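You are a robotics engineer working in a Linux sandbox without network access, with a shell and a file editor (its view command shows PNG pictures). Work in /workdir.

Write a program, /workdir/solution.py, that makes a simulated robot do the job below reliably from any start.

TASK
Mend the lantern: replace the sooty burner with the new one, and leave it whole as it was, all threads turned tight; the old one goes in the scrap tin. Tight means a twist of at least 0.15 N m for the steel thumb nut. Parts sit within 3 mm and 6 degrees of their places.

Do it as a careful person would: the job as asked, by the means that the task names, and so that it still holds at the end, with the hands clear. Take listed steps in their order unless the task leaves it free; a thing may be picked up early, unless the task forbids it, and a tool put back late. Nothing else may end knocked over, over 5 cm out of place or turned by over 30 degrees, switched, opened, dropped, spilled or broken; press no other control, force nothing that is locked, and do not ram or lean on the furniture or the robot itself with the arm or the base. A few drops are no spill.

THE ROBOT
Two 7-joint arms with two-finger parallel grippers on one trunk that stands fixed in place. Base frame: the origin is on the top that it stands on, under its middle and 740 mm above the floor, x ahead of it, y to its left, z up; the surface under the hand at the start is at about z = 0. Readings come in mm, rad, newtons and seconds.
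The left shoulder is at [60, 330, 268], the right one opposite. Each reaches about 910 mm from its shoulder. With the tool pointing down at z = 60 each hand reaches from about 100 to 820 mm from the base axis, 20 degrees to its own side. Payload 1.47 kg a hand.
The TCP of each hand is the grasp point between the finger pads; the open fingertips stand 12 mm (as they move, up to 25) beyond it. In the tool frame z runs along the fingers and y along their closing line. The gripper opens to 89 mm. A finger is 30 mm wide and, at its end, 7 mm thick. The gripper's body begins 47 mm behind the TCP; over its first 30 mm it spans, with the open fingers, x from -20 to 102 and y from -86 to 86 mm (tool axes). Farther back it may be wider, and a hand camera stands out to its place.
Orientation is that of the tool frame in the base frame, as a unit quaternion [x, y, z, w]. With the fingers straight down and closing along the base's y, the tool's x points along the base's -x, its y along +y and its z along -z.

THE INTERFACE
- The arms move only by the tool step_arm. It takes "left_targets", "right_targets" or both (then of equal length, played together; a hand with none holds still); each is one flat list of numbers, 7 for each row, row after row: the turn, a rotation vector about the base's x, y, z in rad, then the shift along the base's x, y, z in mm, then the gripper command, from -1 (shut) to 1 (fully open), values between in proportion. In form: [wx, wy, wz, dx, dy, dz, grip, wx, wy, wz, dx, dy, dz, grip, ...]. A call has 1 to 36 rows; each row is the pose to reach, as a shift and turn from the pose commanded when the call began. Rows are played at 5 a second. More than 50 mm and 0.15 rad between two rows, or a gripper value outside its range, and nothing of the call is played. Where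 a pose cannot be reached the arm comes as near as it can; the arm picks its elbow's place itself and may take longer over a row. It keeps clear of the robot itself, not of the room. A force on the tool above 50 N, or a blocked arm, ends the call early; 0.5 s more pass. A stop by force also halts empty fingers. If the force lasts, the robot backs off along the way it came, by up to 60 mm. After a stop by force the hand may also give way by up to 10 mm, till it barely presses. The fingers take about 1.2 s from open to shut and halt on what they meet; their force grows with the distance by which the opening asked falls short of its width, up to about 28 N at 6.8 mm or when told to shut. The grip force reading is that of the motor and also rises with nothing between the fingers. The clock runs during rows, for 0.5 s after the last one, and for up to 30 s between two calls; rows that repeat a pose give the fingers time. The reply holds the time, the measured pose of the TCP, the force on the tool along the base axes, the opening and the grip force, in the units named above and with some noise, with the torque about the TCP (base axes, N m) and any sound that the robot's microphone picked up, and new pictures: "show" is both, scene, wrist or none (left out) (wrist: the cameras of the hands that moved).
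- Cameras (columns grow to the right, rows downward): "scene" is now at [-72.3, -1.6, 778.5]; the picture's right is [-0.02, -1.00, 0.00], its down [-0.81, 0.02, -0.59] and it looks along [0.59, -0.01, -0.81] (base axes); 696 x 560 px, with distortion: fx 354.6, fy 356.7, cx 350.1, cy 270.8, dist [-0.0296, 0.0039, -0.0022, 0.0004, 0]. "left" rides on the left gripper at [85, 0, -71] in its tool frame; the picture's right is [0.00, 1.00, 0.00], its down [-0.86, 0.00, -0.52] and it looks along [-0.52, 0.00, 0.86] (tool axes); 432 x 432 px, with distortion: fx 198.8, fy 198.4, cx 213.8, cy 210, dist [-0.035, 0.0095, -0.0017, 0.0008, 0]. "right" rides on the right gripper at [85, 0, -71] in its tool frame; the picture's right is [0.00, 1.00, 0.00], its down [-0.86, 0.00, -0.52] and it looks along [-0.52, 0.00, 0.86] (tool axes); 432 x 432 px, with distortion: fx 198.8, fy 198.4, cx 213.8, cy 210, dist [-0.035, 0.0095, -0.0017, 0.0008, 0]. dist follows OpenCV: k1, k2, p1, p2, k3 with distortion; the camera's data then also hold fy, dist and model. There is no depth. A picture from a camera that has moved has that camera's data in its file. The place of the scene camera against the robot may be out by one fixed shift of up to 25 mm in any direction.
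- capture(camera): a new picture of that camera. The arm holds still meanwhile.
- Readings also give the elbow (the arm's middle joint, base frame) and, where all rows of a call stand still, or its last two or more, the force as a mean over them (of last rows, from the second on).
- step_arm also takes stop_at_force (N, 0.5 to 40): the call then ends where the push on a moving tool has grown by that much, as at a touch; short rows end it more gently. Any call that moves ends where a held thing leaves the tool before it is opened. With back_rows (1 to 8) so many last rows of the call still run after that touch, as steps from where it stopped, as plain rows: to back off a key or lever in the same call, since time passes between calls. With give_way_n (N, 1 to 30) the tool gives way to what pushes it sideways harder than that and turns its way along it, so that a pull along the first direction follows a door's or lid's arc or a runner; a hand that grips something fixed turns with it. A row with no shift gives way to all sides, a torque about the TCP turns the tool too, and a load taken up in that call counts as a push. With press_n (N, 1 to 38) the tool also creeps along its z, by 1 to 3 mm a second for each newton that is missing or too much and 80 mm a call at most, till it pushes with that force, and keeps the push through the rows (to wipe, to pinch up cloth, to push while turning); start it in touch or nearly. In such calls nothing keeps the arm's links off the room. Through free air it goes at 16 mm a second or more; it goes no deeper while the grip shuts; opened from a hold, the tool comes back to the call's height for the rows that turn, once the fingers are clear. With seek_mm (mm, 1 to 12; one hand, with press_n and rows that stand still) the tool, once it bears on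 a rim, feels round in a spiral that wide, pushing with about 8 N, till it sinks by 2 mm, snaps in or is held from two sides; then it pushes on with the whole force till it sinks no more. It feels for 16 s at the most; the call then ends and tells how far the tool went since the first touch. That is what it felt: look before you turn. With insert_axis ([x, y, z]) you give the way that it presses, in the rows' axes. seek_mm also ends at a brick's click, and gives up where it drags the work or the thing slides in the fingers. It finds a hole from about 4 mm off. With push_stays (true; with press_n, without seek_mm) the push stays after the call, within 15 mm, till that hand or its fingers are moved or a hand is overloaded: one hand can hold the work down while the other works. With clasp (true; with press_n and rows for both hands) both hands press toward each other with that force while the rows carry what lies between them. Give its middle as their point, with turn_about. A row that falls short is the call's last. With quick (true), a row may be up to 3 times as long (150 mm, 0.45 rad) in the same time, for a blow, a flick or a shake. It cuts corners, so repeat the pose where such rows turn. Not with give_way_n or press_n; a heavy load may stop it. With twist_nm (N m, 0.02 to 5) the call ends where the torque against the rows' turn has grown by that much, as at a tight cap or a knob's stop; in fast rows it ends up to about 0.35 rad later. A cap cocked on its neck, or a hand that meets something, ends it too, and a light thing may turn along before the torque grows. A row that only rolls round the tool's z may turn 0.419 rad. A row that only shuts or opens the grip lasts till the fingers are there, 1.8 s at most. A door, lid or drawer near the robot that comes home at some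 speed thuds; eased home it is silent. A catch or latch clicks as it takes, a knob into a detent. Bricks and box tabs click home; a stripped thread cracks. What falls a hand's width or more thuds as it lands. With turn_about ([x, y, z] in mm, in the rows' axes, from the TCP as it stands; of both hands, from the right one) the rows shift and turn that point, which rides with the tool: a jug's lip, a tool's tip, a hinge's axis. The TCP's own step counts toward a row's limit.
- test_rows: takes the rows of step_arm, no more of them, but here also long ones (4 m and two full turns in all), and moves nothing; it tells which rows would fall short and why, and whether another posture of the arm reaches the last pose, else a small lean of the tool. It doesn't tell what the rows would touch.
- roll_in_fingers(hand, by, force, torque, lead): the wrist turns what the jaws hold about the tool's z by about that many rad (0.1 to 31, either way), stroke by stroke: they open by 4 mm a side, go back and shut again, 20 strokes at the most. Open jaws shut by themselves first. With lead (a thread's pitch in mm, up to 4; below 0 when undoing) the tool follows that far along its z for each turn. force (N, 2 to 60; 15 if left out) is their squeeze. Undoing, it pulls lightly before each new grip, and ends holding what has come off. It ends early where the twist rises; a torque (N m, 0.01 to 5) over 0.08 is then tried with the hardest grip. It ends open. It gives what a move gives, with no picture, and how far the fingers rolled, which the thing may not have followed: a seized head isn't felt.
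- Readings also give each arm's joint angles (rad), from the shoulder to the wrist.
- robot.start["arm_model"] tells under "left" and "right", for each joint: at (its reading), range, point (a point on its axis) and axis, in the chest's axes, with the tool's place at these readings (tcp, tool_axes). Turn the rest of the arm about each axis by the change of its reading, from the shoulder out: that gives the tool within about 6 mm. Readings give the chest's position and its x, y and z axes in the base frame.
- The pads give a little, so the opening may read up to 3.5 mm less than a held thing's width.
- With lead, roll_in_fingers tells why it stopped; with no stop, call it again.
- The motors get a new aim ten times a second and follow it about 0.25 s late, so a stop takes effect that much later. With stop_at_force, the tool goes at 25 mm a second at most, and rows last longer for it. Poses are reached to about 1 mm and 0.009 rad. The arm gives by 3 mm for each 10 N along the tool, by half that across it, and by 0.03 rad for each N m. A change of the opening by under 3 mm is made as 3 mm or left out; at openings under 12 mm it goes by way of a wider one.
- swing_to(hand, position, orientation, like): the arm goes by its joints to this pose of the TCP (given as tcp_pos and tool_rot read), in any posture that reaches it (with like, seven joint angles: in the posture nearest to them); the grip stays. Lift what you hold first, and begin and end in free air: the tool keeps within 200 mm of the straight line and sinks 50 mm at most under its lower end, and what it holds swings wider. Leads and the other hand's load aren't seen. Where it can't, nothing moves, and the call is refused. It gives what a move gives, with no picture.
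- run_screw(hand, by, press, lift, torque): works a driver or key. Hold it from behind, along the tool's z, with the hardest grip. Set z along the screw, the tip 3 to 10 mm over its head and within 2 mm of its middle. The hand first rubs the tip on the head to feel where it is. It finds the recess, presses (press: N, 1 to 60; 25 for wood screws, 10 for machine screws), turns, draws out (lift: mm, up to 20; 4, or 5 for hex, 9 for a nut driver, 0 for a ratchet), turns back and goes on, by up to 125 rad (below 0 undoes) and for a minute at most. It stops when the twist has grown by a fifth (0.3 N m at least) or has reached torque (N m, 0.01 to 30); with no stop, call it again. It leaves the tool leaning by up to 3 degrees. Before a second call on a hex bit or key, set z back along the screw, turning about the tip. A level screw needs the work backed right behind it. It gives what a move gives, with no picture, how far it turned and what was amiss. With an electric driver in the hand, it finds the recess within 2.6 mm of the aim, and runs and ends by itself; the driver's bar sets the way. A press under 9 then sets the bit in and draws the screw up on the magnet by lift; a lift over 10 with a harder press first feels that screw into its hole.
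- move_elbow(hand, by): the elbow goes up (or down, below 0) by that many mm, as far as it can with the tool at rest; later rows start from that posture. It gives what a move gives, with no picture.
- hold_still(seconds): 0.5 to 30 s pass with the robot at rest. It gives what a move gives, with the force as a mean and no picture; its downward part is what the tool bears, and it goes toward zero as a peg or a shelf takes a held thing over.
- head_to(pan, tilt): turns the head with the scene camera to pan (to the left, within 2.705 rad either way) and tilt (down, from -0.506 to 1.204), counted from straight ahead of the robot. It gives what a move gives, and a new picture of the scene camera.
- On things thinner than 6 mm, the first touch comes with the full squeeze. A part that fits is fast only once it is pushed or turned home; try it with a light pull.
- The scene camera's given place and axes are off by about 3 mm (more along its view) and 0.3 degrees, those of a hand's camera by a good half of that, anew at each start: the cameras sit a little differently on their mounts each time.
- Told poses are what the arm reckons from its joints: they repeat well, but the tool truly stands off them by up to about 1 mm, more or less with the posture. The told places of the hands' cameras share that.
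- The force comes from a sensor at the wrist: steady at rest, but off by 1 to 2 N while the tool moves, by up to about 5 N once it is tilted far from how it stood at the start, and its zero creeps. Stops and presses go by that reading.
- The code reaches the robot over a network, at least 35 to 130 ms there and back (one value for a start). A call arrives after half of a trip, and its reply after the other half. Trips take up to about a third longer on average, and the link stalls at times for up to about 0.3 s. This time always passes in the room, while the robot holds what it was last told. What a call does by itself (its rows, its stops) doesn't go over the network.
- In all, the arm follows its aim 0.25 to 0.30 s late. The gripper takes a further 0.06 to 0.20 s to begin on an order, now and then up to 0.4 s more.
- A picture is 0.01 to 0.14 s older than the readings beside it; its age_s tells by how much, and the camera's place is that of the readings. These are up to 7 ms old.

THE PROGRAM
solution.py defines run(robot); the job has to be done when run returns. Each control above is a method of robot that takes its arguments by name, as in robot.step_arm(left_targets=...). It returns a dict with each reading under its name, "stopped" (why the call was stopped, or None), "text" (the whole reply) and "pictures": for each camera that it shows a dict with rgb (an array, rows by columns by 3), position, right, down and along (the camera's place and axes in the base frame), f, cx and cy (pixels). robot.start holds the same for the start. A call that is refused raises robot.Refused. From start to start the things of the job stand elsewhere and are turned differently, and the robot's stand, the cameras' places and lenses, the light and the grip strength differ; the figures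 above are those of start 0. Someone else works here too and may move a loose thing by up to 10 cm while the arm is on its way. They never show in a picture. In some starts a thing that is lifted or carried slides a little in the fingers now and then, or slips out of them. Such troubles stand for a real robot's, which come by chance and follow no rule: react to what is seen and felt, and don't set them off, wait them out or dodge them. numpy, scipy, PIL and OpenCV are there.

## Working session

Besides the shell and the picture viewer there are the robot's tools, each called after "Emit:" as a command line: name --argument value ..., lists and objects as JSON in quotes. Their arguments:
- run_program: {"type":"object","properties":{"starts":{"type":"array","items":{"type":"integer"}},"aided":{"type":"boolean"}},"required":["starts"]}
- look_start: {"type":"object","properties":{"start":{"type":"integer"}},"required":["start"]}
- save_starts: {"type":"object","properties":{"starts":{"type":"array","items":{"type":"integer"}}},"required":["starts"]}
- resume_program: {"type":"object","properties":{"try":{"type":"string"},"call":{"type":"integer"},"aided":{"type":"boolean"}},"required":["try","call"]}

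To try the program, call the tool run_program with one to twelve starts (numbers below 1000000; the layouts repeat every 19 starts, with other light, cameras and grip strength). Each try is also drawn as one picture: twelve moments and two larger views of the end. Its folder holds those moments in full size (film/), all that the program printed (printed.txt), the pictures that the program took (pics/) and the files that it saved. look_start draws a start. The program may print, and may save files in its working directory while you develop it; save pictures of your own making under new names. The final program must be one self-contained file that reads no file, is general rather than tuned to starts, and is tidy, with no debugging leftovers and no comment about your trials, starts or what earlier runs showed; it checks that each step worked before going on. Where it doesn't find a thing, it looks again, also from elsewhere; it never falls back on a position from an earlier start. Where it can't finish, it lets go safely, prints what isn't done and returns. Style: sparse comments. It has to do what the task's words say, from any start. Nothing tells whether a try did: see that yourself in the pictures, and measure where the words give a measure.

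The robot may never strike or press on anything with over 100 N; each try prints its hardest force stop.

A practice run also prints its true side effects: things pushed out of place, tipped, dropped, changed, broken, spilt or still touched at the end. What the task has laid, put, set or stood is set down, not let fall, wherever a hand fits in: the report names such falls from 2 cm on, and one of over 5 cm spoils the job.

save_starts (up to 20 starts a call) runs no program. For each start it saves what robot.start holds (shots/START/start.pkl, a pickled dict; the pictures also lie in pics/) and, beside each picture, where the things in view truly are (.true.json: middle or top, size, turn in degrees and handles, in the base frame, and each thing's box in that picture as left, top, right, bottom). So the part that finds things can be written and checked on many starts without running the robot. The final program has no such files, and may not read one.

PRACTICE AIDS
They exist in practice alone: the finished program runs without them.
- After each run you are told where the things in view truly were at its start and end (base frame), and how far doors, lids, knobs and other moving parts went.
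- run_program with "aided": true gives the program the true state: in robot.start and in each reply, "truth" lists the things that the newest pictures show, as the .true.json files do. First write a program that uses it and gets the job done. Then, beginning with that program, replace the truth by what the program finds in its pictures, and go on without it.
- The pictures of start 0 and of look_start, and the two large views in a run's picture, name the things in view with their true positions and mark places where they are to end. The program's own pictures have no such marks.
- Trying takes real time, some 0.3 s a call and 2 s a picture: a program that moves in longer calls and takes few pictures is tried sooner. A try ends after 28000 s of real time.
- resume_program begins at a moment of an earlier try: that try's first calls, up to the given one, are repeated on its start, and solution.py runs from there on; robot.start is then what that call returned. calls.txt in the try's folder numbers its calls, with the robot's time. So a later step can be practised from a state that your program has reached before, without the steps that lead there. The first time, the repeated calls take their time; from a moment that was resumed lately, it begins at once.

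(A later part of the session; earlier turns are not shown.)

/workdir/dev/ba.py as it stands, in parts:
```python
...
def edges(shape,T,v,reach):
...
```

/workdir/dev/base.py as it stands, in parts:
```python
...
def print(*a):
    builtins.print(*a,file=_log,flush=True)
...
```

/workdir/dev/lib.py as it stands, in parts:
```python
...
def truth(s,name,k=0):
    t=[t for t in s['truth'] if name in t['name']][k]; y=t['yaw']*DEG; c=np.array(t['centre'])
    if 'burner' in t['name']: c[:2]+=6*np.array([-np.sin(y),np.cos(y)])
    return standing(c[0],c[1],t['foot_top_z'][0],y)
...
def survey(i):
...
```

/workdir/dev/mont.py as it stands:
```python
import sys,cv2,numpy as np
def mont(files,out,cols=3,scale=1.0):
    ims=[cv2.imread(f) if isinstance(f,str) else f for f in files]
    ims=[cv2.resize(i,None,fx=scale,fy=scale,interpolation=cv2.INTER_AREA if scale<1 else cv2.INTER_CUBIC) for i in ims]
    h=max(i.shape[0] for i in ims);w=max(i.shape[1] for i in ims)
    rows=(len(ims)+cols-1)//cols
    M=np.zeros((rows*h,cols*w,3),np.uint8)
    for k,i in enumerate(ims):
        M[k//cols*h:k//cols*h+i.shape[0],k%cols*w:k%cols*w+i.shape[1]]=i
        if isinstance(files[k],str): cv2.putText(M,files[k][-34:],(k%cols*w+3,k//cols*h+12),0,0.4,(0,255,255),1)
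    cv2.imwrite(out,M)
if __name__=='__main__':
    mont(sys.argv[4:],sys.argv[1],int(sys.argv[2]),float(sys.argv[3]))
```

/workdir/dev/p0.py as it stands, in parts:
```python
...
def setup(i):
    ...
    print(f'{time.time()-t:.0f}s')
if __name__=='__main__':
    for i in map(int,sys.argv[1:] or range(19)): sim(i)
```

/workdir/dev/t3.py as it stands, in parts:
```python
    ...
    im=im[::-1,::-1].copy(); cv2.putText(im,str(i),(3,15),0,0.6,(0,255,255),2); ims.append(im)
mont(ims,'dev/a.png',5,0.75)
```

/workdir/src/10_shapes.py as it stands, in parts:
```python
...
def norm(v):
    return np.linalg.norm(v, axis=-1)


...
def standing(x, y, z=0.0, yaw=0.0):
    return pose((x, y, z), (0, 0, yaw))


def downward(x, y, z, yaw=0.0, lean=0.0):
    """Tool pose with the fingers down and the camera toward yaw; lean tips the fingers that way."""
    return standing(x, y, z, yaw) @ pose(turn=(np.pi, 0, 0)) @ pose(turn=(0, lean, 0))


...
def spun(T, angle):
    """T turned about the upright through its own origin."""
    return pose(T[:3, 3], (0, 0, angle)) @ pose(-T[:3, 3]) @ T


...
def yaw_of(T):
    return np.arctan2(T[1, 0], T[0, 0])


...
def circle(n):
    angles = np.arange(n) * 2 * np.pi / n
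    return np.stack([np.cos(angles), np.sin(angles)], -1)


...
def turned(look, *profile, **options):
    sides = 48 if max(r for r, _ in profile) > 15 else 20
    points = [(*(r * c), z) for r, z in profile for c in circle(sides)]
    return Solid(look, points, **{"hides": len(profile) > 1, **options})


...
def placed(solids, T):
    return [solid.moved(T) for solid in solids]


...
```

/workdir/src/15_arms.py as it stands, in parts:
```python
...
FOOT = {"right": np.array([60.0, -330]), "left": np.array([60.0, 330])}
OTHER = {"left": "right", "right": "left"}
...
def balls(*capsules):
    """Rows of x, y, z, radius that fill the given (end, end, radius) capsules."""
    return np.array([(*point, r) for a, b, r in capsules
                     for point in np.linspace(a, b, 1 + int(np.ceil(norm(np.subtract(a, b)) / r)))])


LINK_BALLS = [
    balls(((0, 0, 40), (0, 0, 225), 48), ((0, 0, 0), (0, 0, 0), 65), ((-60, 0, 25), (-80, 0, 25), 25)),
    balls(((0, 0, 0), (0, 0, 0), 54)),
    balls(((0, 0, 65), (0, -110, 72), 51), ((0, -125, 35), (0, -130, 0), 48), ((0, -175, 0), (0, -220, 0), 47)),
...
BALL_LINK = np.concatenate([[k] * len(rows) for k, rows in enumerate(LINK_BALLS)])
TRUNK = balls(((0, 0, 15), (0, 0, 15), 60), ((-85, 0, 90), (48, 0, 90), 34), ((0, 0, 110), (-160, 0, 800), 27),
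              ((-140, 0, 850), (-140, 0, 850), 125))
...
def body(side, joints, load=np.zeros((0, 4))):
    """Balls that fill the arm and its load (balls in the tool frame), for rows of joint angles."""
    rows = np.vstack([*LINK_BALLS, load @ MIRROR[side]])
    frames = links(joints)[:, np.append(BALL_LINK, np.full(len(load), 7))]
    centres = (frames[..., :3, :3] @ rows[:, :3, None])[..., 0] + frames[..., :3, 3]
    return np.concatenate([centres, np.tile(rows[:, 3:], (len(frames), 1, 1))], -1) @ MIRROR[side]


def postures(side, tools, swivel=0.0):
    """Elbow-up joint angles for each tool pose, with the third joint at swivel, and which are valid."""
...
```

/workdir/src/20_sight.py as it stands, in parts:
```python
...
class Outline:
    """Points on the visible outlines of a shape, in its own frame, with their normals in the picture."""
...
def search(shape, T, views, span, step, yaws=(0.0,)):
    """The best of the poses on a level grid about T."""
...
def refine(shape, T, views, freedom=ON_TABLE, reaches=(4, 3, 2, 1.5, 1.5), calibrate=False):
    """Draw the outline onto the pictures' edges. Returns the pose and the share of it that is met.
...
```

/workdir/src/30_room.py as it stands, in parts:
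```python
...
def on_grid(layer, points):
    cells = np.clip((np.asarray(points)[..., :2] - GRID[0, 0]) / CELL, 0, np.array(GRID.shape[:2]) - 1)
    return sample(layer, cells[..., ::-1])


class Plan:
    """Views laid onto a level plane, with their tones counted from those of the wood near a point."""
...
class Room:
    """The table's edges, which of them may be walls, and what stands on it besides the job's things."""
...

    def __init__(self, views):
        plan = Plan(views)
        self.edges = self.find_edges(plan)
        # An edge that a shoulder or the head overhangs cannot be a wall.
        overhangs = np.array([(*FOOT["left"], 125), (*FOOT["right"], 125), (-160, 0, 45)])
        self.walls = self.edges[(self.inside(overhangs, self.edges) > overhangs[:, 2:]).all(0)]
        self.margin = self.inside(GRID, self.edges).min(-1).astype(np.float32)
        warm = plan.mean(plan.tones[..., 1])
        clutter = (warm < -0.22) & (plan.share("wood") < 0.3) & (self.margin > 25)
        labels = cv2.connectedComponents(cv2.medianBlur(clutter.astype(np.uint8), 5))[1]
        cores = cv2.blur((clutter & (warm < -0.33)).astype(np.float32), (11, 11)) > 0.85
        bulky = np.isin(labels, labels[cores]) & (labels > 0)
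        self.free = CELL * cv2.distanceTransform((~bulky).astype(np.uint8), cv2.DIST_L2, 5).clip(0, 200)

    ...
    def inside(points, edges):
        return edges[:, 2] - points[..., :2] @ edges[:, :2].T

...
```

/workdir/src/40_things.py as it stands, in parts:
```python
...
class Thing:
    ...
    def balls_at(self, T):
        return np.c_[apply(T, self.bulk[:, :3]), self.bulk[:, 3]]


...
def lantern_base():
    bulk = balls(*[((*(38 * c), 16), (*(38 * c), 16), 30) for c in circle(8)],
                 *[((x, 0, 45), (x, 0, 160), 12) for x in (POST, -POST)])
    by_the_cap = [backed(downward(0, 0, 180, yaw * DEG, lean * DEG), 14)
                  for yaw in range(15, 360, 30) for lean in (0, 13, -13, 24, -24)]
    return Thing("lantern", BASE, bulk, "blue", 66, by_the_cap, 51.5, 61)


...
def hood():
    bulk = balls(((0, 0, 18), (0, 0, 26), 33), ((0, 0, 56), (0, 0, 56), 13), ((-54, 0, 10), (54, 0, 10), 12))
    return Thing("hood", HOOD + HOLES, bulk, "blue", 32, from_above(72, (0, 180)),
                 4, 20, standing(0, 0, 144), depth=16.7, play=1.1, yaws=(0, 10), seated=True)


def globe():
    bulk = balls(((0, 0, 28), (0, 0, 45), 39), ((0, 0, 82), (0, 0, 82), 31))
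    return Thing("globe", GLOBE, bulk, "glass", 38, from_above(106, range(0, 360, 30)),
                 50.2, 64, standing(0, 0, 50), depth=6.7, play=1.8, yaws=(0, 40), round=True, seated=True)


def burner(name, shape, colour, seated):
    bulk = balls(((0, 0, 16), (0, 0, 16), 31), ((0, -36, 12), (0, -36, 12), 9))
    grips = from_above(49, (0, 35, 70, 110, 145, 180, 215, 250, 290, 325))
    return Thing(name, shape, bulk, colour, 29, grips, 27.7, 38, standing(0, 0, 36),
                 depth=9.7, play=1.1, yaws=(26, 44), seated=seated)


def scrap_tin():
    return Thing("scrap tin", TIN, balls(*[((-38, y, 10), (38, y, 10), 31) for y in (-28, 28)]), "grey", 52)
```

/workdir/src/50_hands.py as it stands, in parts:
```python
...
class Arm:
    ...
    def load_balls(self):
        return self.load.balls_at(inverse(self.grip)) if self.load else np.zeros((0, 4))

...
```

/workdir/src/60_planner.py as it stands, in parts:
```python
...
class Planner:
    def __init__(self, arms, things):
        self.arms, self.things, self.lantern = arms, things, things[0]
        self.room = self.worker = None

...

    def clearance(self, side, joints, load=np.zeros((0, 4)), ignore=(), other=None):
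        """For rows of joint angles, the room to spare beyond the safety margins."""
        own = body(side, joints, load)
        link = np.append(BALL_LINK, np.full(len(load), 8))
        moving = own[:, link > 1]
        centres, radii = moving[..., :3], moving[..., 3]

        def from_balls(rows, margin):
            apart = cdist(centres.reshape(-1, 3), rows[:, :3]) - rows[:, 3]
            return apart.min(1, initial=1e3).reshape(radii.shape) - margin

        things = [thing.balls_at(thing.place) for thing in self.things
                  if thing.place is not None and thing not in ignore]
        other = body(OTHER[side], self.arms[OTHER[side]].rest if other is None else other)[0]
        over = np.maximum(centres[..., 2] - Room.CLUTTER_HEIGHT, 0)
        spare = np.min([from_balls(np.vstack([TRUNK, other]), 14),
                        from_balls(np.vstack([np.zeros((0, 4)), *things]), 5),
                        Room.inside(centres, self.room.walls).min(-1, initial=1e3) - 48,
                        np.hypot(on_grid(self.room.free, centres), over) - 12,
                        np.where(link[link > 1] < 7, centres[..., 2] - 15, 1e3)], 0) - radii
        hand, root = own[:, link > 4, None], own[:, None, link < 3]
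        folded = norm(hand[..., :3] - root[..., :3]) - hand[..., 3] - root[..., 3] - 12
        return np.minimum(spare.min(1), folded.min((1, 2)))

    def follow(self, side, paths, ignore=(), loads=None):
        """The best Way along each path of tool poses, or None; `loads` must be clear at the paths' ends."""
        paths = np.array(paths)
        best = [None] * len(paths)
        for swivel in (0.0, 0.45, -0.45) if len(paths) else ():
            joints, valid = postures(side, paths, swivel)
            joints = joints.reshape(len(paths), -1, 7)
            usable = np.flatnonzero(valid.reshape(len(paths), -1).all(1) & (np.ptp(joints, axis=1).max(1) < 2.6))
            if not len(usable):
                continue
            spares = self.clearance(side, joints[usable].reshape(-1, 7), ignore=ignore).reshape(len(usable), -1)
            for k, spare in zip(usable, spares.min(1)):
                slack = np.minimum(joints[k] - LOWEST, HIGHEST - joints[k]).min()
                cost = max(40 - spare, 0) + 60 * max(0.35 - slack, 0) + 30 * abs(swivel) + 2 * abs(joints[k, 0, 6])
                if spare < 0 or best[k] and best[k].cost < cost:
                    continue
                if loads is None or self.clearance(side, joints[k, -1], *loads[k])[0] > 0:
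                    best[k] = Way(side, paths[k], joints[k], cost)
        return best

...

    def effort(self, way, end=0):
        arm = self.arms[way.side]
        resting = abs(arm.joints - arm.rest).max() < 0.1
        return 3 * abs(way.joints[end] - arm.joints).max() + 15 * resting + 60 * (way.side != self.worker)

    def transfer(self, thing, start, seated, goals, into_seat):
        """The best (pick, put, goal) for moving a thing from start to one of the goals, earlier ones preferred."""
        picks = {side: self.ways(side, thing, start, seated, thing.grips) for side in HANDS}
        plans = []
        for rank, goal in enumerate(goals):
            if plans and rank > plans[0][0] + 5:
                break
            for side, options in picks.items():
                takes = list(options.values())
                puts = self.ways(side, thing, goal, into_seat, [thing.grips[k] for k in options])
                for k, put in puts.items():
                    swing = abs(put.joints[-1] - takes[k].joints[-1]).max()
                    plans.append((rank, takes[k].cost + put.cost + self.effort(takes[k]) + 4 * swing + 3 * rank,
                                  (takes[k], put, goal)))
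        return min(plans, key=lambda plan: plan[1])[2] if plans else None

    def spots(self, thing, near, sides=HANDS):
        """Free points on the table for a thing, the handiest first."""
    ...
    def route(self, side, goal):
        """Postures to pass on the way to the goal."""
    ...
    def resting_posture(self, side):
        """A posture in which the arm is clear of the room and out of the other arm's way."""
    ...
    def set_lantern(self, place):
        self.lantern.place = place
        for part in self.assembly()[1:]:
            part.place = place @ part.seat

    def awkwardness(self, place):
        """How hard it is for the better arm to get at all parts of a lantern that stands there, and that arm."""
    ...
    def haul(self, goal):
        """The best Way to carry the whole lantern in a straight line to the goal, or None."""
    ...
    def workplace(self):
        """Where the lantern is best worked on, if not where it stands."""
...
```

```bash
cd /workdir && cat /tmp/a.txt; ps aux | grep p0 | head; sed -n '/def route/,/def viewpoints/p' src/60_planner.py
```

```text
0 2 -10/159/1 0/15/2 awk 20 n0:l12 n1:l22 hoo:l22 glo:l21 old:l12 new:l12 glo:l11 hoo:l22 n1:l22 n0:l22 23s
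1 3 -10/169/1 30/33/1 awk 1 n0:r12 n1:r22 hoo:r23 glo:r31 old:lp112 FAIL new
2 2 -20/153/1 0/15/2 awk inf -> [625.  55.] l 22 3 n0:l12 n1:l21 hoo:l22 glo:l21 old:l22 new:l12 glo:l11 hoo:l12 n1:l21 n0:l22 20s
3 4 70/64/1 20/35/1 awk inf -> [380.  90.] l 81 2 n0:l11 n1:l22 hoo:rp112 glo:lp112 old:l22 new:l12 glo:l12 hoo:rp112 n1:lp112 n0:l21 14s
4 4 10/81/1 -30/42/1 awk inf -> [240. 125.] r 14 1 n0:r11 n1:r22 hoo:r22 glo:r32 old:r12 new:r12 glo:r12 hoo:r32 n1:r22 n0:r21 19s
5 3 -10/91/1 -30/27/1 awk inf -> [240. 125.] r 24 5 n0:r11 n1:r21 hoo:r12 glo:r21 old:r12 new:r12 glo:r11 hoo:r22 n1:r11 n0:r21 11s
6 3 20/76/1 -20/51/1 awk inf -> [310.  90.] l 31 6 n0:l11 n1:l11 hoo:l11 glo:l12 old:l22 new:l11 glo:l22 hoo:l11 n1:l11 n0:l11 10s
7 2 -30/152/1 0/10/1 awk inf -> [590. -50.] r 14 1 n0:r12 n1:r22 hoo:r11 glo:r12 old:r12 new:r11 glo:r12 hoo:r11 n1:r12 n0:r21 10s
8 3 -60/84/1 -30/29/1 awk inf -> [240. 615.] l 33 7 n0:l12 n1:l21 hoo:l22 glo:l21 old:l12 old:rp212 new:r21 new:lp222 glo:l11 hoo:l22 n1:l21 n0:l22 24s
9 3 -60/83/1 -10/43/1 awk inf -> [310. 580.] l 32 6 n0:l12 n1:l12 hoo:l22 glo:l21 old:l12 new:rp211 new:lp222 glo:l11 hoo:l22 n1:l22 n0:l12 21s
agent     4883  0.0  0.0   4320  2664 ?        S    17:43   0:00 grep p0
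    def route(self, side, goal):
        """Postures to pass on the way to the goal."""
        arm = self.arms[side]
        start, others = arm.joints, (arm.load_balls, [arm.load], self.arms[OTHER[side]].joints)
        ends = np.array([start, goal])
        needed = min(self.clearance(side, ends, *others).min() - 2, 8)
        floor = min(np.subtract(*body(side, ends, arm.load_balls)[:, sum(BALL_LINK < 7):, 2:].T).min() - 12, 45)

        def clear(a, b):
            line = np.linspace(a, b, 3 + int((abs(b - a) * (25, 25, 15, 20, 10, 10, 5)).max()))
            hand = body(side, line, arm.load_balls)[:, sum(BALL_LINK < 7):]
            return (hand[..., 2] - hand[..., 3]).min() > floor and self.clearance(side, line, *others).min() > needed

        if clear(start, goal):
            return [goal]
        tools = [tool_at(side, joints) for joints in np.linspace(start, goal, 5)]
        low, nodes = max(tools[0][2, 3], tools[-1][2, 3]), [start, goal]
        for tool, joints in product(tools, ends):
            out = tool[:2, 3] - FOOT[side]
            lattice = [downward(*(FOOT[side] + out * reach / norm(out)), height, np.arctan2(out[1], out[0]))
                       for reach in (norm(out), 190, 240, 400, 560) for height in (low, low + 50, low + 130, 400, 480)]
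            options, valid = postures(side, lattice, joints[2])
            options[:, 6] = joints[6]
            nodes += list(options[valid & (self.clearance(side, options, *others) > needed)])
        scaled = np.array(nodes) * (1, 1.5, 0.5, 1.5, 0.3, 0.3, 0.3)
        lengths = cdist(scaled, scaled) + 0.15
        for end, k in product((0, 1), range(len(nodes))):
            lengths[end, k] = lengths[k, end] = lengths[end, k] * clear(nodes[end], nodes[k])
        for _ in range(600):
            onward, chain = dijkstra(lengths, indices=1, return_predecessors=True)[1], [0]
            while onward[chain[-1]] >= 0:
                chain.append(onward[chain[-1]])
            blocked = [(a, b) for a, b in zip(chain[1:], chain[2:-1]) if not clear(nodes[a], nodes[b])]
            if len(chain) == 1:
                break
            if not blocked:
                return [nodes[k] for k in chain[1:]]
            lengths[blocked[0]] = lengths[blocked[0][::-1]] = 0
        raise Trouble(f"no free way for the {side} arm")

    def resting_posture(self, side):
        """A posture in which the arm is clear of the room and out of the other arm's way."""
        tools = [downward(*(FOOT[side] + reach * out), 390, np.arctan2(out[1], out[0]))
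                 for reach in (240, 320) for out in circle(36)]
        joints, valid = postures(side, tools)
        busy = [thing.place[:2, 3] for thing in self.things if thing.place is not None] + [(300, 0)]
        own = body(side, joints)[:, BALL_LINK > 1]
        apart = np.min([norm(own[..., :2] - point) - own[..., 3] for point in busy], (0, 2))
        spare = self.clearance(side, joints, other=self.arms[OTHER[side]].joints)
        score = np.minimum(apart, 260) + 3 * np.minimum(spare, 25) - 1e3 * (spare < 0) - 25 * abs(joints[:, 0] + 0.5)
        return joints[np.argmax(score - 1e4 * ~valid)]

    def viewpoints(self, point, height):
```

```bash
cd /workdir && cat > dev/p1.py <<'E'
from p0 import *
def draw(P,extra=()):
    im=np.full(GRID.shape[:2]+(3,),255,np.uint8)
    im[P.room.margin>0]=(150,200,230); im[(Room.inside(GRID,P.room.walls).min(-1,initial=1e3)<0)]=(150,150,150); im[P.room.free==0]=(0,0,180)
    im=cv2.resize(im,None,fx=1.5,fy=1.5,interpolation=cv2.INTER_NEAREST); k=1.5/CELL
    def c(b,col):
        for x,y,z,r in b: cv2.circle(im,(int((y+1100)*k),int((x+600)*k)),int(r*k),col,1)
    for t in P.things: c(t.balls_at(t.place),(255,0,0))
    c(TRUNK[:-1],(0,0,0))
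    for h in HANDS: c(body(h,P.arms[h].joints)[0],(0,130,0))
    for h,q in extra: c(body(h,q)[0],(200,0,200))
    return np.ascontiguousarray(im[::-1,::-1])
if __name__=='__main__':
    ims=[]
    for i in map(int,sys.argv[1:]):
        P=setup(i); ex=[(h,P.resting_posture(h)) for h in HANDS]
        print(i,[(h,P.arms[h].joints,P.clearance(h,P.arms[h].joints).round(),q) for h,q in ex])
        im=draw(P,ex); cv2.putText(im,str(i),(5,20),0,0.7,(0,0,0)); ims.append(im)
    cv2.imwrite('dev/a.png',np.vstack([np.hstack(ims[k:k+3]) for k in range(0,len(ims),3)]))
E
python dev/p1.py 1 10 11 12 13 8
```

```text
1 [('left', array([ 0.87, -0.53, -0.27,  2.11, -0.14,  1.54, -2.51]), array([86.]), array([-0.17, -0.51,  0.  ,  2.05,  0.  ,  1.6 , -0.  ])), ('right', array([ 0.75, -0.22, -0.07,  1.91, -0.02,  1.45, -2.46]), array([44.]), array([ 0.52, -0.51,  0.  ,  2.05,  0.  ,  1.6 ,  0.  ]))]
10 [('left', array([ 0.82, -0.64, -0.27,  2.23, -0.16,  1.53, -2.53]), array([-96.]), array([-0.87, -0.77,  0.  ,  2.21,  0.  ,  1.7 ,  0.  ])), ('right', array([ 0.7 , -0.21, -0.03,  1.91, -0.01,  1.45, -2.46]), array([117.]), array([ 0.17, -0.77,  0.  ,  2.21,  0.  ,  1.7 ,  0.  ]))]
11 [('left', array([ 0.49,  0.15,  0.21,  1.48, -0.03,  1.51, -2.44]), array([50.]), array([ 0.35, -0.51,  0.  ,  2.05,  0.  ,  1.6 , -0.  ])), ('right', array([ 1.33, -1.11, -0.74,  2.24, -0.67,  1.81, -2.39]), array([-126.]), array([-2.27, -0.51,  0.  ,  2.05,  0.  ,  1.6 ,  0.  ]))]
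12 [('left', array([ 1.09, -0.62, -0.41,  2.04, -0.24,  1.68, -2.42]), array([-39.]), array([-0.7 , -0.77,  0.  ,  2.21,  0.  ,  1.7 ,  0.  ])), ('right', array([ 0.94, -0.29, -0.27,  1.77, -0.07,  1.65, -2.46]), array([77.]), array([ 0.52, -0.51,  0.  ,  2.05,  0.  ,  1.6 ,  0.  ]))]
13 [('left', array([-0.71, -0.48,  0.13,  2.06,  0.06,  1.56,  2.55]), array([43.]), array([ 0.52, -0.77,  0.  ,  2.21,  0.  ,  1.7 ,  0.  ])), ('right', array([ 0.73,  0.02,  0.08,  1.62, -0.  ,  1.49, -2.33]), array([121.]), array([ 2.44, -0.51,  0.  ,  2.05,  0.  ,  1.6 ,  0.  ]))]
8 [('left', array([-1.49, -0.27, -0.05,  2.03, -0.01,  1.38,  1.6 ]), array([71.]), array([-1.05, -0.51,  0.  ,  2.05,  0.  ,  1.6 ,  0.  ])), ('right', array([ 0.83,  0.16,  0.07,  1.46, -0.01,  1.52, -2.23]), array([111.]), array([-0.52, -0.77,  0.  ,  2.21,  0.  ,  1.7 ,  0.  ]))]
```

View /workdir/dev/a.png

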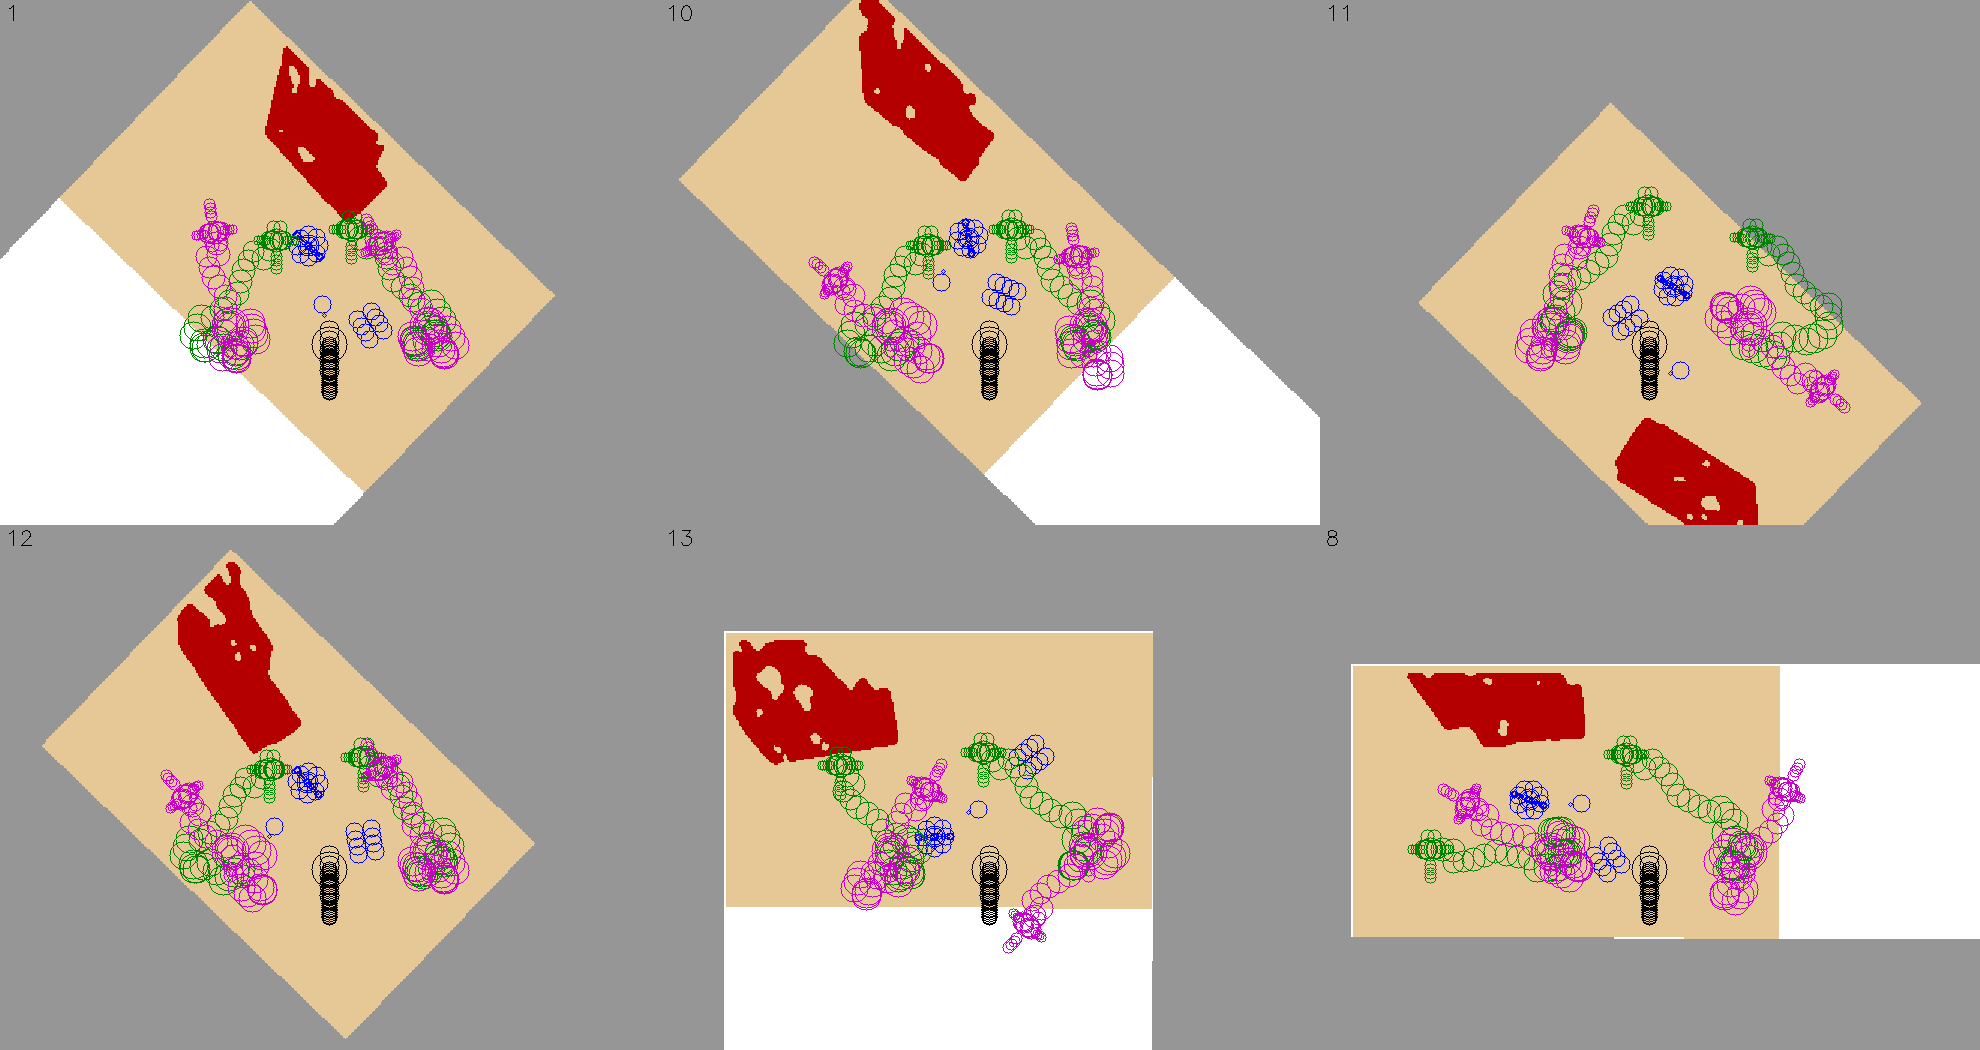

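```bash
cd /workdir && python - <<'E'
p='src/30_room.py'; s=open(p).read()
s=s.replace("def __init__(self, views):\n        plan = Plan(views)","def __init__(self, views, robot_balls):\n        plan = Plan(views)")
s=s.replace('''        # An edge that a shoulder or the head overhangs cannot be a wall.
        overhangs = np.array([(*FOOT["left"], 125), (*FOOT["right"], 125), (-160, 0, 45)])
        self.walls = self.edges[(self.inside(overhangs, self.edges) > overhangs[:, 2:]).all(0)]
''','''        # An edge that a shoulder's sweep, the head or an arm overhangs cannot be a wall.
        overhangs = np.vstack([*[(*foot, 0, 125) for foot in FOOT.values()], (-160, 0, 0, 45),
                               robot_balls - (0, 0, 0, 35)])
        self.walls = self.edges[(self.inside(overhangs, self.edges) > overhangs[:, 3:]).all(0)]
''')
open(p,'w').write(s)

p='src/15_arms.py'; s=open(p).read()
s=s.replace('''

LINK_BALLS = [''','''

def apart(own, others):
    """The room between each of the own balls and the nearest of the others."""
    distances = cdist(own.reshape(-1, 4)[:, :3], others[:, :3]) - others[:, 3]
    return distances.min(1, initial=1e3).reshape(own.shape[:-1]) - own[..., 3]


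NO_BALLS = np.zeros((0, 4))
LINK_BALLS = [''').replace("load=np.zeros((0, 4))","load=NO_BALLS")
open(p,'w').write(s)

p='src/60_planner.py'; s=open(p).read()
a=s.index("    def clearance"); b=s.index("    def follow")
s=s[:a]+'''    def clearance(self, side, joints, load=NO_BALLS, ignore=(), now=False):
        """For rows of joint angles, the room to spare beyond the safety margins.

        The other arm is taken to make way, unless it counts as it stands now.
        """
        own = body(side, joints, load)
        link = np.append(BALL_LINK, np.full(len(load), 8))
        moving = own[:, link > 1]
        centres, radii = moving[..., :3], moving[..., 3]
        things = [thing.balls_at(thing.place) for thing in self.things
                  if thing.place is not None and thing not in ignore]
        other = body(OTHER[side], self.arms[OTHER[side]].joints)[0, now | (BALL_LINK < 2)]
        over = np.maximum(centres[..., 2] - Room.CLUTTER_HEIGHT, 0)
        spare = np.min([apart(moving, other) - 14,
                        apart(moving, TRUNK) - 8,
                        apart(moving, np.vstack([NO_BALLS, *things])) - 5,
                        Room.inside(centres, self.room.walls).min(-1, initial=1e3) - radii - 48,
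                        np.hypot(on_grid(self.room.free, centres), over) - radii - 12,
                        np.where(link[link > 1] < 7, centres[..., 2] - radii - 15, 1e3)], 0)
        hand, root = own[:, link > 4, None], own[:, None, link < 3]
        folded = norm(hand[..., :3] - root[..., :3]) - hand[..., 3] - root[..., 3] - 12
        return np.minimum(spare.min(1), folded.min((1, 2)))

'''+s[b:]
s=s.replace("(arm.load_balls, [arm.load], self.arms[OTHER[side]].joints)","(arm.load_balls, [arm.load], True)")
a=s.index("    def effort"); b=s.index("    def transfer")
s=s[:a]+'''    def effort(self, way):
        return 3 * abs(way.joints[0] - self.arms[way.side].joints).max() + 60 * (way.side != self.worker)

'''+s[b:]
a=s.index("    def resting_posture"); b=s.index("    def viewpoints")
s=s[:a]+'''    def rests(self, side, busy):
        """Postures in which the arm is clear of the room and of the busy balls, the best first."""
        joints, valid = postures(side, [downward(*(FOOT[side] + reach * out), 390, np.arctan2(out[1], out[0]))
                                        for reach in (240, 320, 440) for out in circle(24)])
        room = apart(body(side, joints)[:, BALL_LINK > 1], busy).min(1)
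        spare = self.clearance(side, joints, now=True)
        change = abs(joints - self.arms[side].joints).max(1)
        score = (np.minimum(room, 150) + 3 * np.minimum(room, 40) + 3 * np.minimum(spare, 25)
                 - 30 * (joints[:, 0] + 0.4) ** 2 - 40 * (change > 0.1))
        usable = valid & (spare > 0) & (room > 10)
        return joints[usable][np.argsort(-score[usable])]

'''+s[b:]
open(p,'w').write(s)
p='src/50_hands.py'; s=open(p).read()
s=s.replace("else np.zeros((0, 4))","else NO_BALLS")
open(p,'w').write(s)
E
cat > dev/p0.py <<'E'
from lib import *
class FA:
    load=None; load_balls=np.zeros((0,4))
def setup(i):
    V,Q,tr=survey(i)
    L=lantern_base(); n0,n1=nut('n0',52),nut('n1',-52); H,Gl=hood(),globe(); old=burner('old',SOOTY,'soot',True); new=burner('new',BURNER,'brass',False); tin=scrap_tin()
    arms={h:FA() for h in HANDS}
    for h in HANDS: arms[h].joints=Q[h]
    P=Planner(arms,[L,n0,n1,H,Gl,old,new,tin]); s={'truth':list(tr.values())}
    P.set_lantern(truth(s,'base')); new.place=truth(s,'new'); tin.place=standing(*tr['lan scrap']['top'][:2],0,tr['lan scrap']['yaw']*DEG)
    for v in V: v.screens+=[([turned(None,(r,0),(r,h))],t.place) for t,r,h in ((L,85,220),(new,50,50),(tin,85,35))]
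    P.room=Room(V,np.vstack([body(h,Q[h])[0] for h in HANDS])); return P
def rt(P,side,q):
    try: n=len(P.route(side,q))
    except Trouble: n=9
    P.arms[side].joints=q; return n
def park(P,side,busy):
    r=P.rests(side,busy)
    if not len(r): return 'NOREST'
    if abs(r[0]-P.arms[side].joints).max()<0.1: return ''
    return f'[{r[0][0]/DEG:.0f}/{rt(P,side,r[0])}]'
def do(P,th,plan,seated):
    pick,put,goal=plan; s=pick.side; a=P.arms[s]
    t=park(P,OTHER[s],body(s,np.vstack([pick.joints,put.joints,(pick.joints[-1]+put.joints[-1])/2])).reshape(-1,4))
    t+=str(rt(P,s,pick.joints[0])); a.joints=pick.joints[-1]; th.seated=False
    a.load=th; a.load_balls=th.balls_at(inverse(put.poses[1])@goal); t+=str(rt(P,s,put.joints[-1])); a.load=None; a.load_balls=NO_BALLS
    a.joints=put.joints[0]; th.place=goal; th.seated=seated
    print(f'{th.name[:3]}:{s[0]}{t}',end=' ')
def sim(i):
    t=time.time(); P=setup(i); L,n0,n1,H,Gl,old,new,tin=P.things
    print(i,len(P.room.walls),end=' ')
    for h in HANDS: print(park(P,h,balls(*[(p,(-70,0,780),40) for p in ((500,0,0),*[t.place[:3,3] for t in (L,new,tin)])])-[0,0,0,200]),end=' ')
    print(f'awk {P.awkwardness(L.place)[0]:.0f}',end=' '); w=P.workplace()
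    if w is not None:
        way=P.haul(w); s=way.side; print('->',w[:2,3],s[0],park(P,OTHER[s],body(s,way.joints).reshape(-1,4)),rt(P,s,way.joints[0]),round(way.cost),round(P.awkwardness(w)[0]),end=' '); P.set_lantern(w); P.arms[s].joints=way.joints[-1]
    P.worker=P.awkwardness(L.place)[1]
    def aside(th): return [standing(*p,0,yaw_of(th.place)+a) for p in P.spots(th,L.place[:3,3],[P.worker] if th.name not in('old','new') else HANDS)[:30] for a in (0,np.pi/2)]
    for th in (n0,n1,H,Gl):
        plan=P.transfer(th,th.place,True,aside(th),False)
        if not plan: print('FAIL',th.name); return
        do(P,th,plan,False)
    for th,goals,seat in ((old,[tin.place@standing(0,0,4,a) for a in np.arange(8)*np.pi/4],False),(new,[L.place@new.seat],True),(Gl,[L.place@Gl.seat],True),(H,[L.place@H.seat],True),*[(n,[spun(L.place@n.seat,a) for a in np.arange(8)*np.pi/4],True) for n in (n1,n0)]):
        plan=P.transfer(th,th.place,th.seated,goals,seat)
        if not plan:
            for g in aside(th):
                a=P.transfer(th,th.place,th.seated,[g],False); plan=a and P.transfer(th,g,False,goals,seat)
                if plan: do(P,th,a,False); break
        if not plan: print('FAIL',th.name); return
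        do(P,th,plan,seat)
    print(f'{time.time()-t:.0f}s')
if __name__=='__main__':
    for i in map(int,sys.argv[1:] or range(19)): sim(i)
E
(OMP_NUM_THREADS=1 python dev/p0.py 0 1 2 3 4 5 6 7 8 9 > /tmp/a.txt 2>&1 &) ; OMP_NUM_THREADS=1 python dev/p0.py 10 11 12 13 14 15 16 17 18 > /tmp/b.txt 2>&1; sleep 25; cat /tmp/a.txt /tmp/b.txt
```

```text
10 2 [-30/1] [15/1] awk 2 n0:r12 n1:r21 hoo:r22 glo:r11 old:r12 new:r12 glo:r11 hoo:r12 n1:r21 n0:r22 13s
11 3 [15/1] [-30/1] awk 2 n0:l12 n1:l[15/1]22 hoo:l22 glo:l[0/1]21 old:r[15/1]12 new:r43 glo:l[0/1]11 hoo:l22 n1:l[15/1]22 n0:l22 12s
12 4 [-30/1] [30/1] awk 38 n0:r12 n1:r21 hoo:r22 glo:r23 old:l[30/1]22 new:r[15/9]11 glo:r23 hoo:r[-30/1]22 n1:r21 n0:r22 13s
13 3 [-30/1] [-15/1] awk inf -> [275. 195.] r [-120/2] 1 26 1 n0:r[0/2]11 n1:r[-135/2]22 hoo:r[0/3]21 glo:r[15/1]22 old:r12 new:r12 glo:r22 hoo:r[0/1]11 n1:r[30/1]22 n0:r[0/1]21 19s
14 2 [-30/1] [15/1] awk inf -> [590. -50.] r  1 14 1 n0:r11 n1:r21 hoo:r21 glo:r12 old:r12 new:r12 glo:r12 hoo:r11 n1:r21 n0:r21 8s
15 3 [-30/2] [-30/2] awk 1 n0:r12 n1:r22 hoo:r21 glo:r11 old:r11 new:l[15/1]12 glo:r[0/1]11 hoo:r11 n1:r22 n0:r22 10s
16 2 [-30/1] [15/1] awk 1 n0:l12 n1:l21 hoo:l22 glo:l23 old:l[0/1]12 new:l12 glo:l13 hoo:l22 n1:l21 n0:l22 19s
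17 2 [-30/1] [30/1] awk 18 n0:r12 n1:r22 hoo:r22 glo:r13 old:r22 new:r11 glo:r23 hoo:r12 n1:r22 n0:r22 9s
18 3 [-30/1] [-30/1] awk 57 -> [275. 160.] r [15/1] 2 14 2 n0:r12 n1:r[30/1]22 hoo:r[0/1]22 glo:r22 old:r22 new:r12 glo:r22 hoo:r22 n1:r[30/1]22 n0:r[0/1]22 18s
```

```bash
cd /workdir && sleep 20; cat /tmp/a.txt
```

```text
0 2 [-30/1] [15/1] awk 20 n0:l12 n1:l22 hoo:l[0/1]22 glo:l21 old:l12 new:l12 glo:l11 hoo:l22 n1:l22 n0:l22 19s
1 3 [-30/1] [15/1] awk 1 n0:r12 n1:r22 hoo:r23 glo:r31 old:l[30/2]12 new:r[-0/1]22 glo:r11 hoo:r33 n1:r[-30/1]22 n0:r22 11s
2 2 [-30/1] [15/1] awk inf -> [625.  55.] r  1 22 3 n0:l[15/1]12 n1:l21 hoo:l[0/1]22 glo:l21 old:l22 new:l12 glo:l11 hoo:l12 n1:l21 n0:l22 19s
3 3 [-30/1] [-30/1] awk inf -> [380.  90.] r [-60/1] 1 73 2 n0:l[-30/1]21 n1:l22 hoo:l12 glo:l12 old:l[-75/1]22 new:l12 glo:l12 hoo:l[-15/1]12 n1:l12 n0:l21 16s
4 4 [-30/1] [-30/1] awk 24 n0:r[15/1]12 n1:r[30/1]22 hoo:r[15/1]22 glo:r[15/1]21 old:r11 new:r12 glo:r11 hoo:r22 n1:r[30/1]22 n0:r22 13s
5 3 [-30/1] [-30/1] awk 30 n0:r[15/1]11 n1:r[-150/2]23 hoo:r33 glo:r[15/2]31 old:r22 new:r11 glo:r11 hoo:r32 n1:r[-150/9]23 n0:r[15/9]21 23s
6 3 [-30/1] [-15/1] awk inf -> [170. 125.] r [45/1] 2 16 1 n0:r[15/1]12 n1:r[15/1]22 hoo:r22 glo:r21 old:r12 new:r22 glo:r11 hoo:r22 n1:r22 n0:r22 13s
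7 2 [-30/1] [15/1] awk inf -> [590. -50.] r  1 14 1 n0:r12 n1:r22 hoo:r11 glo:r12 old:r12 new:r11 glo:r12 hoo:r11 n1:r12 n0:r21 10s
8 3 [-30/1] [-30/1] awk inf -> [240. 615.] l  1 33 7 n0:l12 n1:l21 hoo:l22 glo:l21 old:l12 old:r[-90/2]12 new:r[-30/1]21 new:l[-30/2]22 glo:l11 hoo:l22 n1:l21 n0:l22 22s
9 3 [-30/1] [-15/1] awk inf -> [310. 580.] l  1 32 6 n0:l12 n1:l12 hoo:l22 glo:l21 old:l12 new:r[0/2]11 new:l[-15/2]22 glo:l11 hoo:l22 n1:l22 n0:l12 18s
```

```bash
cd /workdir && cat > dev/t4.py <<'E'
from lib import *
SH=BASE+placed(HOOD,standing(0,0,144))
for i in range(19):
    V,Q,tr=survey(i); s={'truth':list(tr.values())}; out=f'{i}: '
    for name,shape in (('base',SH),('new',BURNER)):
        T=truth(s,name)
        for k,v in enumerate(V[:5]):
            o=Outline(shape,T,v)
            if o.weights.sum()<0.7*o.whole or o.whole<5: continue
            S,sc=search(shape,T,[v],44,2); S,q=refine(shape,S,[v],ROUND_ON_TABLE)
            out+=f'{name[0]}{k}{(S-T)[:2,3].round(0)}{q:.1f} '
    print(out)
E
python dev/t4.py
```

```text
0: b0[23. -5.]0.7 b4[18. -4.]0.8 n0[18. -6.]0.9 n2[12. -1.]0.9 n4[14. -4.]0.9 
1: b0[5. 6.]0.6 b2[15. 13.]0.6 b4[ 8. 11.]0.7 
2: b4[17. -2.]0.7 n0[10. -8.]0.9 n2[20. -2.]0.9 n4[12. -1.]0.9 
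3: b0[-3. -2.]0.8 b1[3. 1.]0.6 b4[-7.  1.]0.8 n0[ 0. -5.]0.8 n2[-3.  3.]0.9 n4[-5. -2.]0.8 
4: b0[ 7. -2.]0.7 b4[ 7. -6.]0.7 n0[ 5. -5.]0.9 n2[  1. -11.]0.9 n4[ 4. -9.]0.9 
5: b0[5. 1.]0.7 b4[ 9. -2.]0.6 n0[ 5. -1.]0.8 n2[ 10. -11.]0.9 n4[13. -3.]0.8 
6: b0[11.  5.]0.7 b4[7. 7.]0.7 n0[18. -1.]0.9 n2[14.  5.]0.9 n4[13.  2.]0.9 
7: b2[17. -6.]0.7 b4[12. -4.]0.8 n0[ 5. -4.]0.9 n4[13. -1.]0.9 
8: n0[4. 8.]0.8 n4[0. 5.]0.9 
9: n0[ 9. -3.]0.9 n2[ 1. -1.]0.8 n4[ 3. -5.]0.8 
10: b0[ 2. -5.]0.7 b2[-0.  9.]0.6 b4[-4.  2.]0.7 n0[-1. -3.]0.9 n2[-3. 12.]0.9 n4[-8.  3.]0.9 
11: b0[13.  2.]0.7 b2[16. -8.]0.7 b4[18. -2.]0.8 n2[  9. -12.]0.8 
12: b0[11. -5.]0.6 b2[-5. 10.]0.6 b4[-2. -2.]0.7 n0[ 6. -2.]0.8 n4[-7.  1.]0.8 
13: b0[ 1. -4.]0.8 b4[-0. -3.]0.7 n0[ 1. -8.]0.9 n2[-1. -5.]0.8 n4[-1. -6.]0.8 
14: b4[24. -8.]0.7 n0[13. -8.]0.9 n2[23. -5.]0.8 n4[18. -5.]0.9 
15: b0[  6. -11.]0.7 b2[10. -1.]0.7 b4[ 5. -5.]0.8 n0[  3. -12.]0.9 n2[ 7. -4.]0.9 n4[ 1. -8.]0.9 
16: b0[19.  4.]0.7 b4[21.  6.]0.8 n0[16.  3.]0.9 n2[22.  2.]0.9 n4[18.  5.]0.8 
17: b0[14. -4.]0.7 b2[24. -0.]0.8 b4[18. -1.]0.8 n0[15. -0.]0.9 n2[24.  6.]0.9 n4[19.  3.]0.9 
18: b4[ 7. -6.]0.8 n0[ 10. -12.]0.8 n2[ 3. -6.]0.8 n4[  4. -10.]0.9 
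```

```bash
cd /workdir && cat dev/mont.py && python - <<'E'
import sys; sys.path.insert(0,'dev')
from lib import *
for r in ['010','011','012','013','015','016','017','018','019','020']:
    try: S=load(r+'_start17'); print(r,[(k,s['tag']) for k,s in enumerate(S)])
    except Exception as e: print(r,e)
E
```

```text
import sys,cv2,numpy as np
def mont(files,out,cols=3,scale=1.0):
    ims=[cv2.imread(f) if isinstance(f,str) else f for f in files]
    ims=[cv2.resize(i,None,fx=scale,fy=scale,interpolation=cv2.INTER_AREA if scale<1 else cv2.INTER_CUBIC) for i in ims]
    h=max(i.shape[0] for i in ims);w=max(i.shape[1] for i in ims)
    rows=(len(ims)+cols-1)//cols
    M=np.zeros((rows*h,cols*w,3),np.uint8)
    for k,i in enumerate(ims):
        M[k//cols*h:k//cols*h+i.shape[0],k%cols*w:k%cols*w+i.shape[1]]=i
        if isinstance(files[k],str): cv2.putText(M,files[k][-34:],(k%cols*w+3,k//cols*h+12),0,0.4,(0,255,255),1)
    cv2.imwrite(out,M)
if __name__=='__main__':
    mont(sys.argv[4:],sys.argv[1],int(sys.argv[2]),float(sys.argv[3]))
010 [(0, 'new burner'), (1, 'new burner'), (2, 'new burner'), (3, 'new burner'), (4, 'new burner'), (5, 'new burner'), (6, 'new burner'), (7, 'new burner side'), (8, 'new burner side'), (9, 'over'), (10, 'above nut'), (11, 'near nut'), (12, 'stroke'), (13, 'stroke'), (14, 'stroke'), (15, 'stroke'), (16, 'nut held low'), (17, 'nut held'), (18, 'nut over table'), (19, 'nut let go'), (20, 'nut on table'), (21, 'nut on table far'), (22, 'over'), (23, 'above nut'), (24, 'near nut'), (25, 'stroke'), (26, 'stroke'), (27, 'stroke'), (28, 'stroke'), (29, 'nut held low'), (30, 'nut held'), (31, 'nut over table'), (32, 'nut let go'), (33, 'nut on table'), (34, 'nut on table far'), (35, 'no nuts'), (36, 'no nuts'), (37, 'hood gripped'), (38, 'hood held'),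 (39, 'hood over table'), (40, 'hood let go'), (41, 'hood on table'), (42, 'hood on table far'), (43, 'no hood'), (44, 'no hood'), (45, 'no hood')]
011 [(0, 'side'), (1, 'globe gripped'), (2, 'side'), (3, 'globe held'), (4, 'side'), (5, 'globe held'), (6, 'globe over table'), (7, 'globe let go'), (8, 'globe on table'), (9, 'globe on table far'), (10, 'side'), (11, 'scene'), (12, 'no globe'), (13, 'no globe'), (14, 'no globe'), (15, 'no globe'), (16, 'down'), (17, 'side'), (18, 'down'), (19, 'side'), (20, 'burner gripped'), (21, 'burner held'), (22, 'side'), (23, 'side'), (24, 'side'), (25, 'burner held'), (26, 'sooty over table'), (27, 'sooty let go'), (28, 'sooty on table'), (29, 'sooty on table far'), (30, 'no burner'), (31, 'no burner'), (32, 'no burner'), (33, 'no burner'), (34, 'no burner'), (35, 'side')]
012 [(0, 'side'), (1, 'globe gripped'), (2, 'side'), (3, 'globe held'), (4, 'side'), (5, 'globe held'), (6, 'globe held'), (7, 'globe held'), (8, 'globe held')]
013 [(0, 'globe held'), (1, 'globe held'), (2, 'globe held'), (3, 'globe held'), (4, 'globe held'), (5, 'globe held'), (6, 'globe held'), (7, 'globe held'), (8, 'globe held'), (9, 'globe held'), (10, 'globe held'), (11, 'globe held'), (12, 'globe held'), (13, 'globe held'), (14, 'globe held'), (15, 'globe held'), (16, 'globe on table'), (17, 'globe on table'), (18, 'globe on table'), (19, 'scene')]
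015 [(0, 'mast'), (1, 'arm')]
016 [(0, 'hood'), (1, 'hood over'), (2, 'hood over'), (3, 'hood over'), (4, 'hood on'), (5, 'nut'), (6, 'nut over'), (7, 'nut over'), (8, 'nut over')]
017 [(0, 'hood'), (1, 'hood over'), (2, 'hood over'), (3, 'hood over'), (4, 'hood on'), (5, 'nut over'), (6, 'nut over'), (7, 'nut in'), (8, 'nut in'), (9, 'nut in'), (10, 'nut in'), (11, 'nut in'), (12, 'nut in'), (13, 'nut over')]
018 [(0, 'hood on'), (1, 'stud'), (2, 'stud'), (3, 'stud'), (4, 'nut over'), (5, 'nut in'), (6, 'nut in'), (7, 'nut in'), (8, 'nut in'), (9, 'nut over')]
019 [(0, 'a'), (1, 'b'), (2, 'c'), (3, 'd'), (4, 'd'), (5, 'd'), (6, 'e')]
020 [(0, 'globe held'), (1, 'globe held'), (2, 'globe table'), (3, 'globe table'), (4, 'at burner'), (5, 'burner held'), (6, 'burner in'), (7, 'globe held'), (8, 'globe in'), (9, 'globe in')]
```

```bash
cd /workdir && python - <<'E'
import sys; sys.path.insert(0,'dev')
from lib import *
L=[('010',10),('010',20),('010',34),('010',38),('010',41),('011',29),('013',17),('013',18),('017',1),('017',5),('020',2),('020',3),('020',5),('020',7),('020',9)]
mont([np.ascontiguousarray(load(r+'_start17')[k]['rgb'][...,::-1]) for r,k in L],'dev/a.png',5,0.9)
E
```

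```text
(no output)
```

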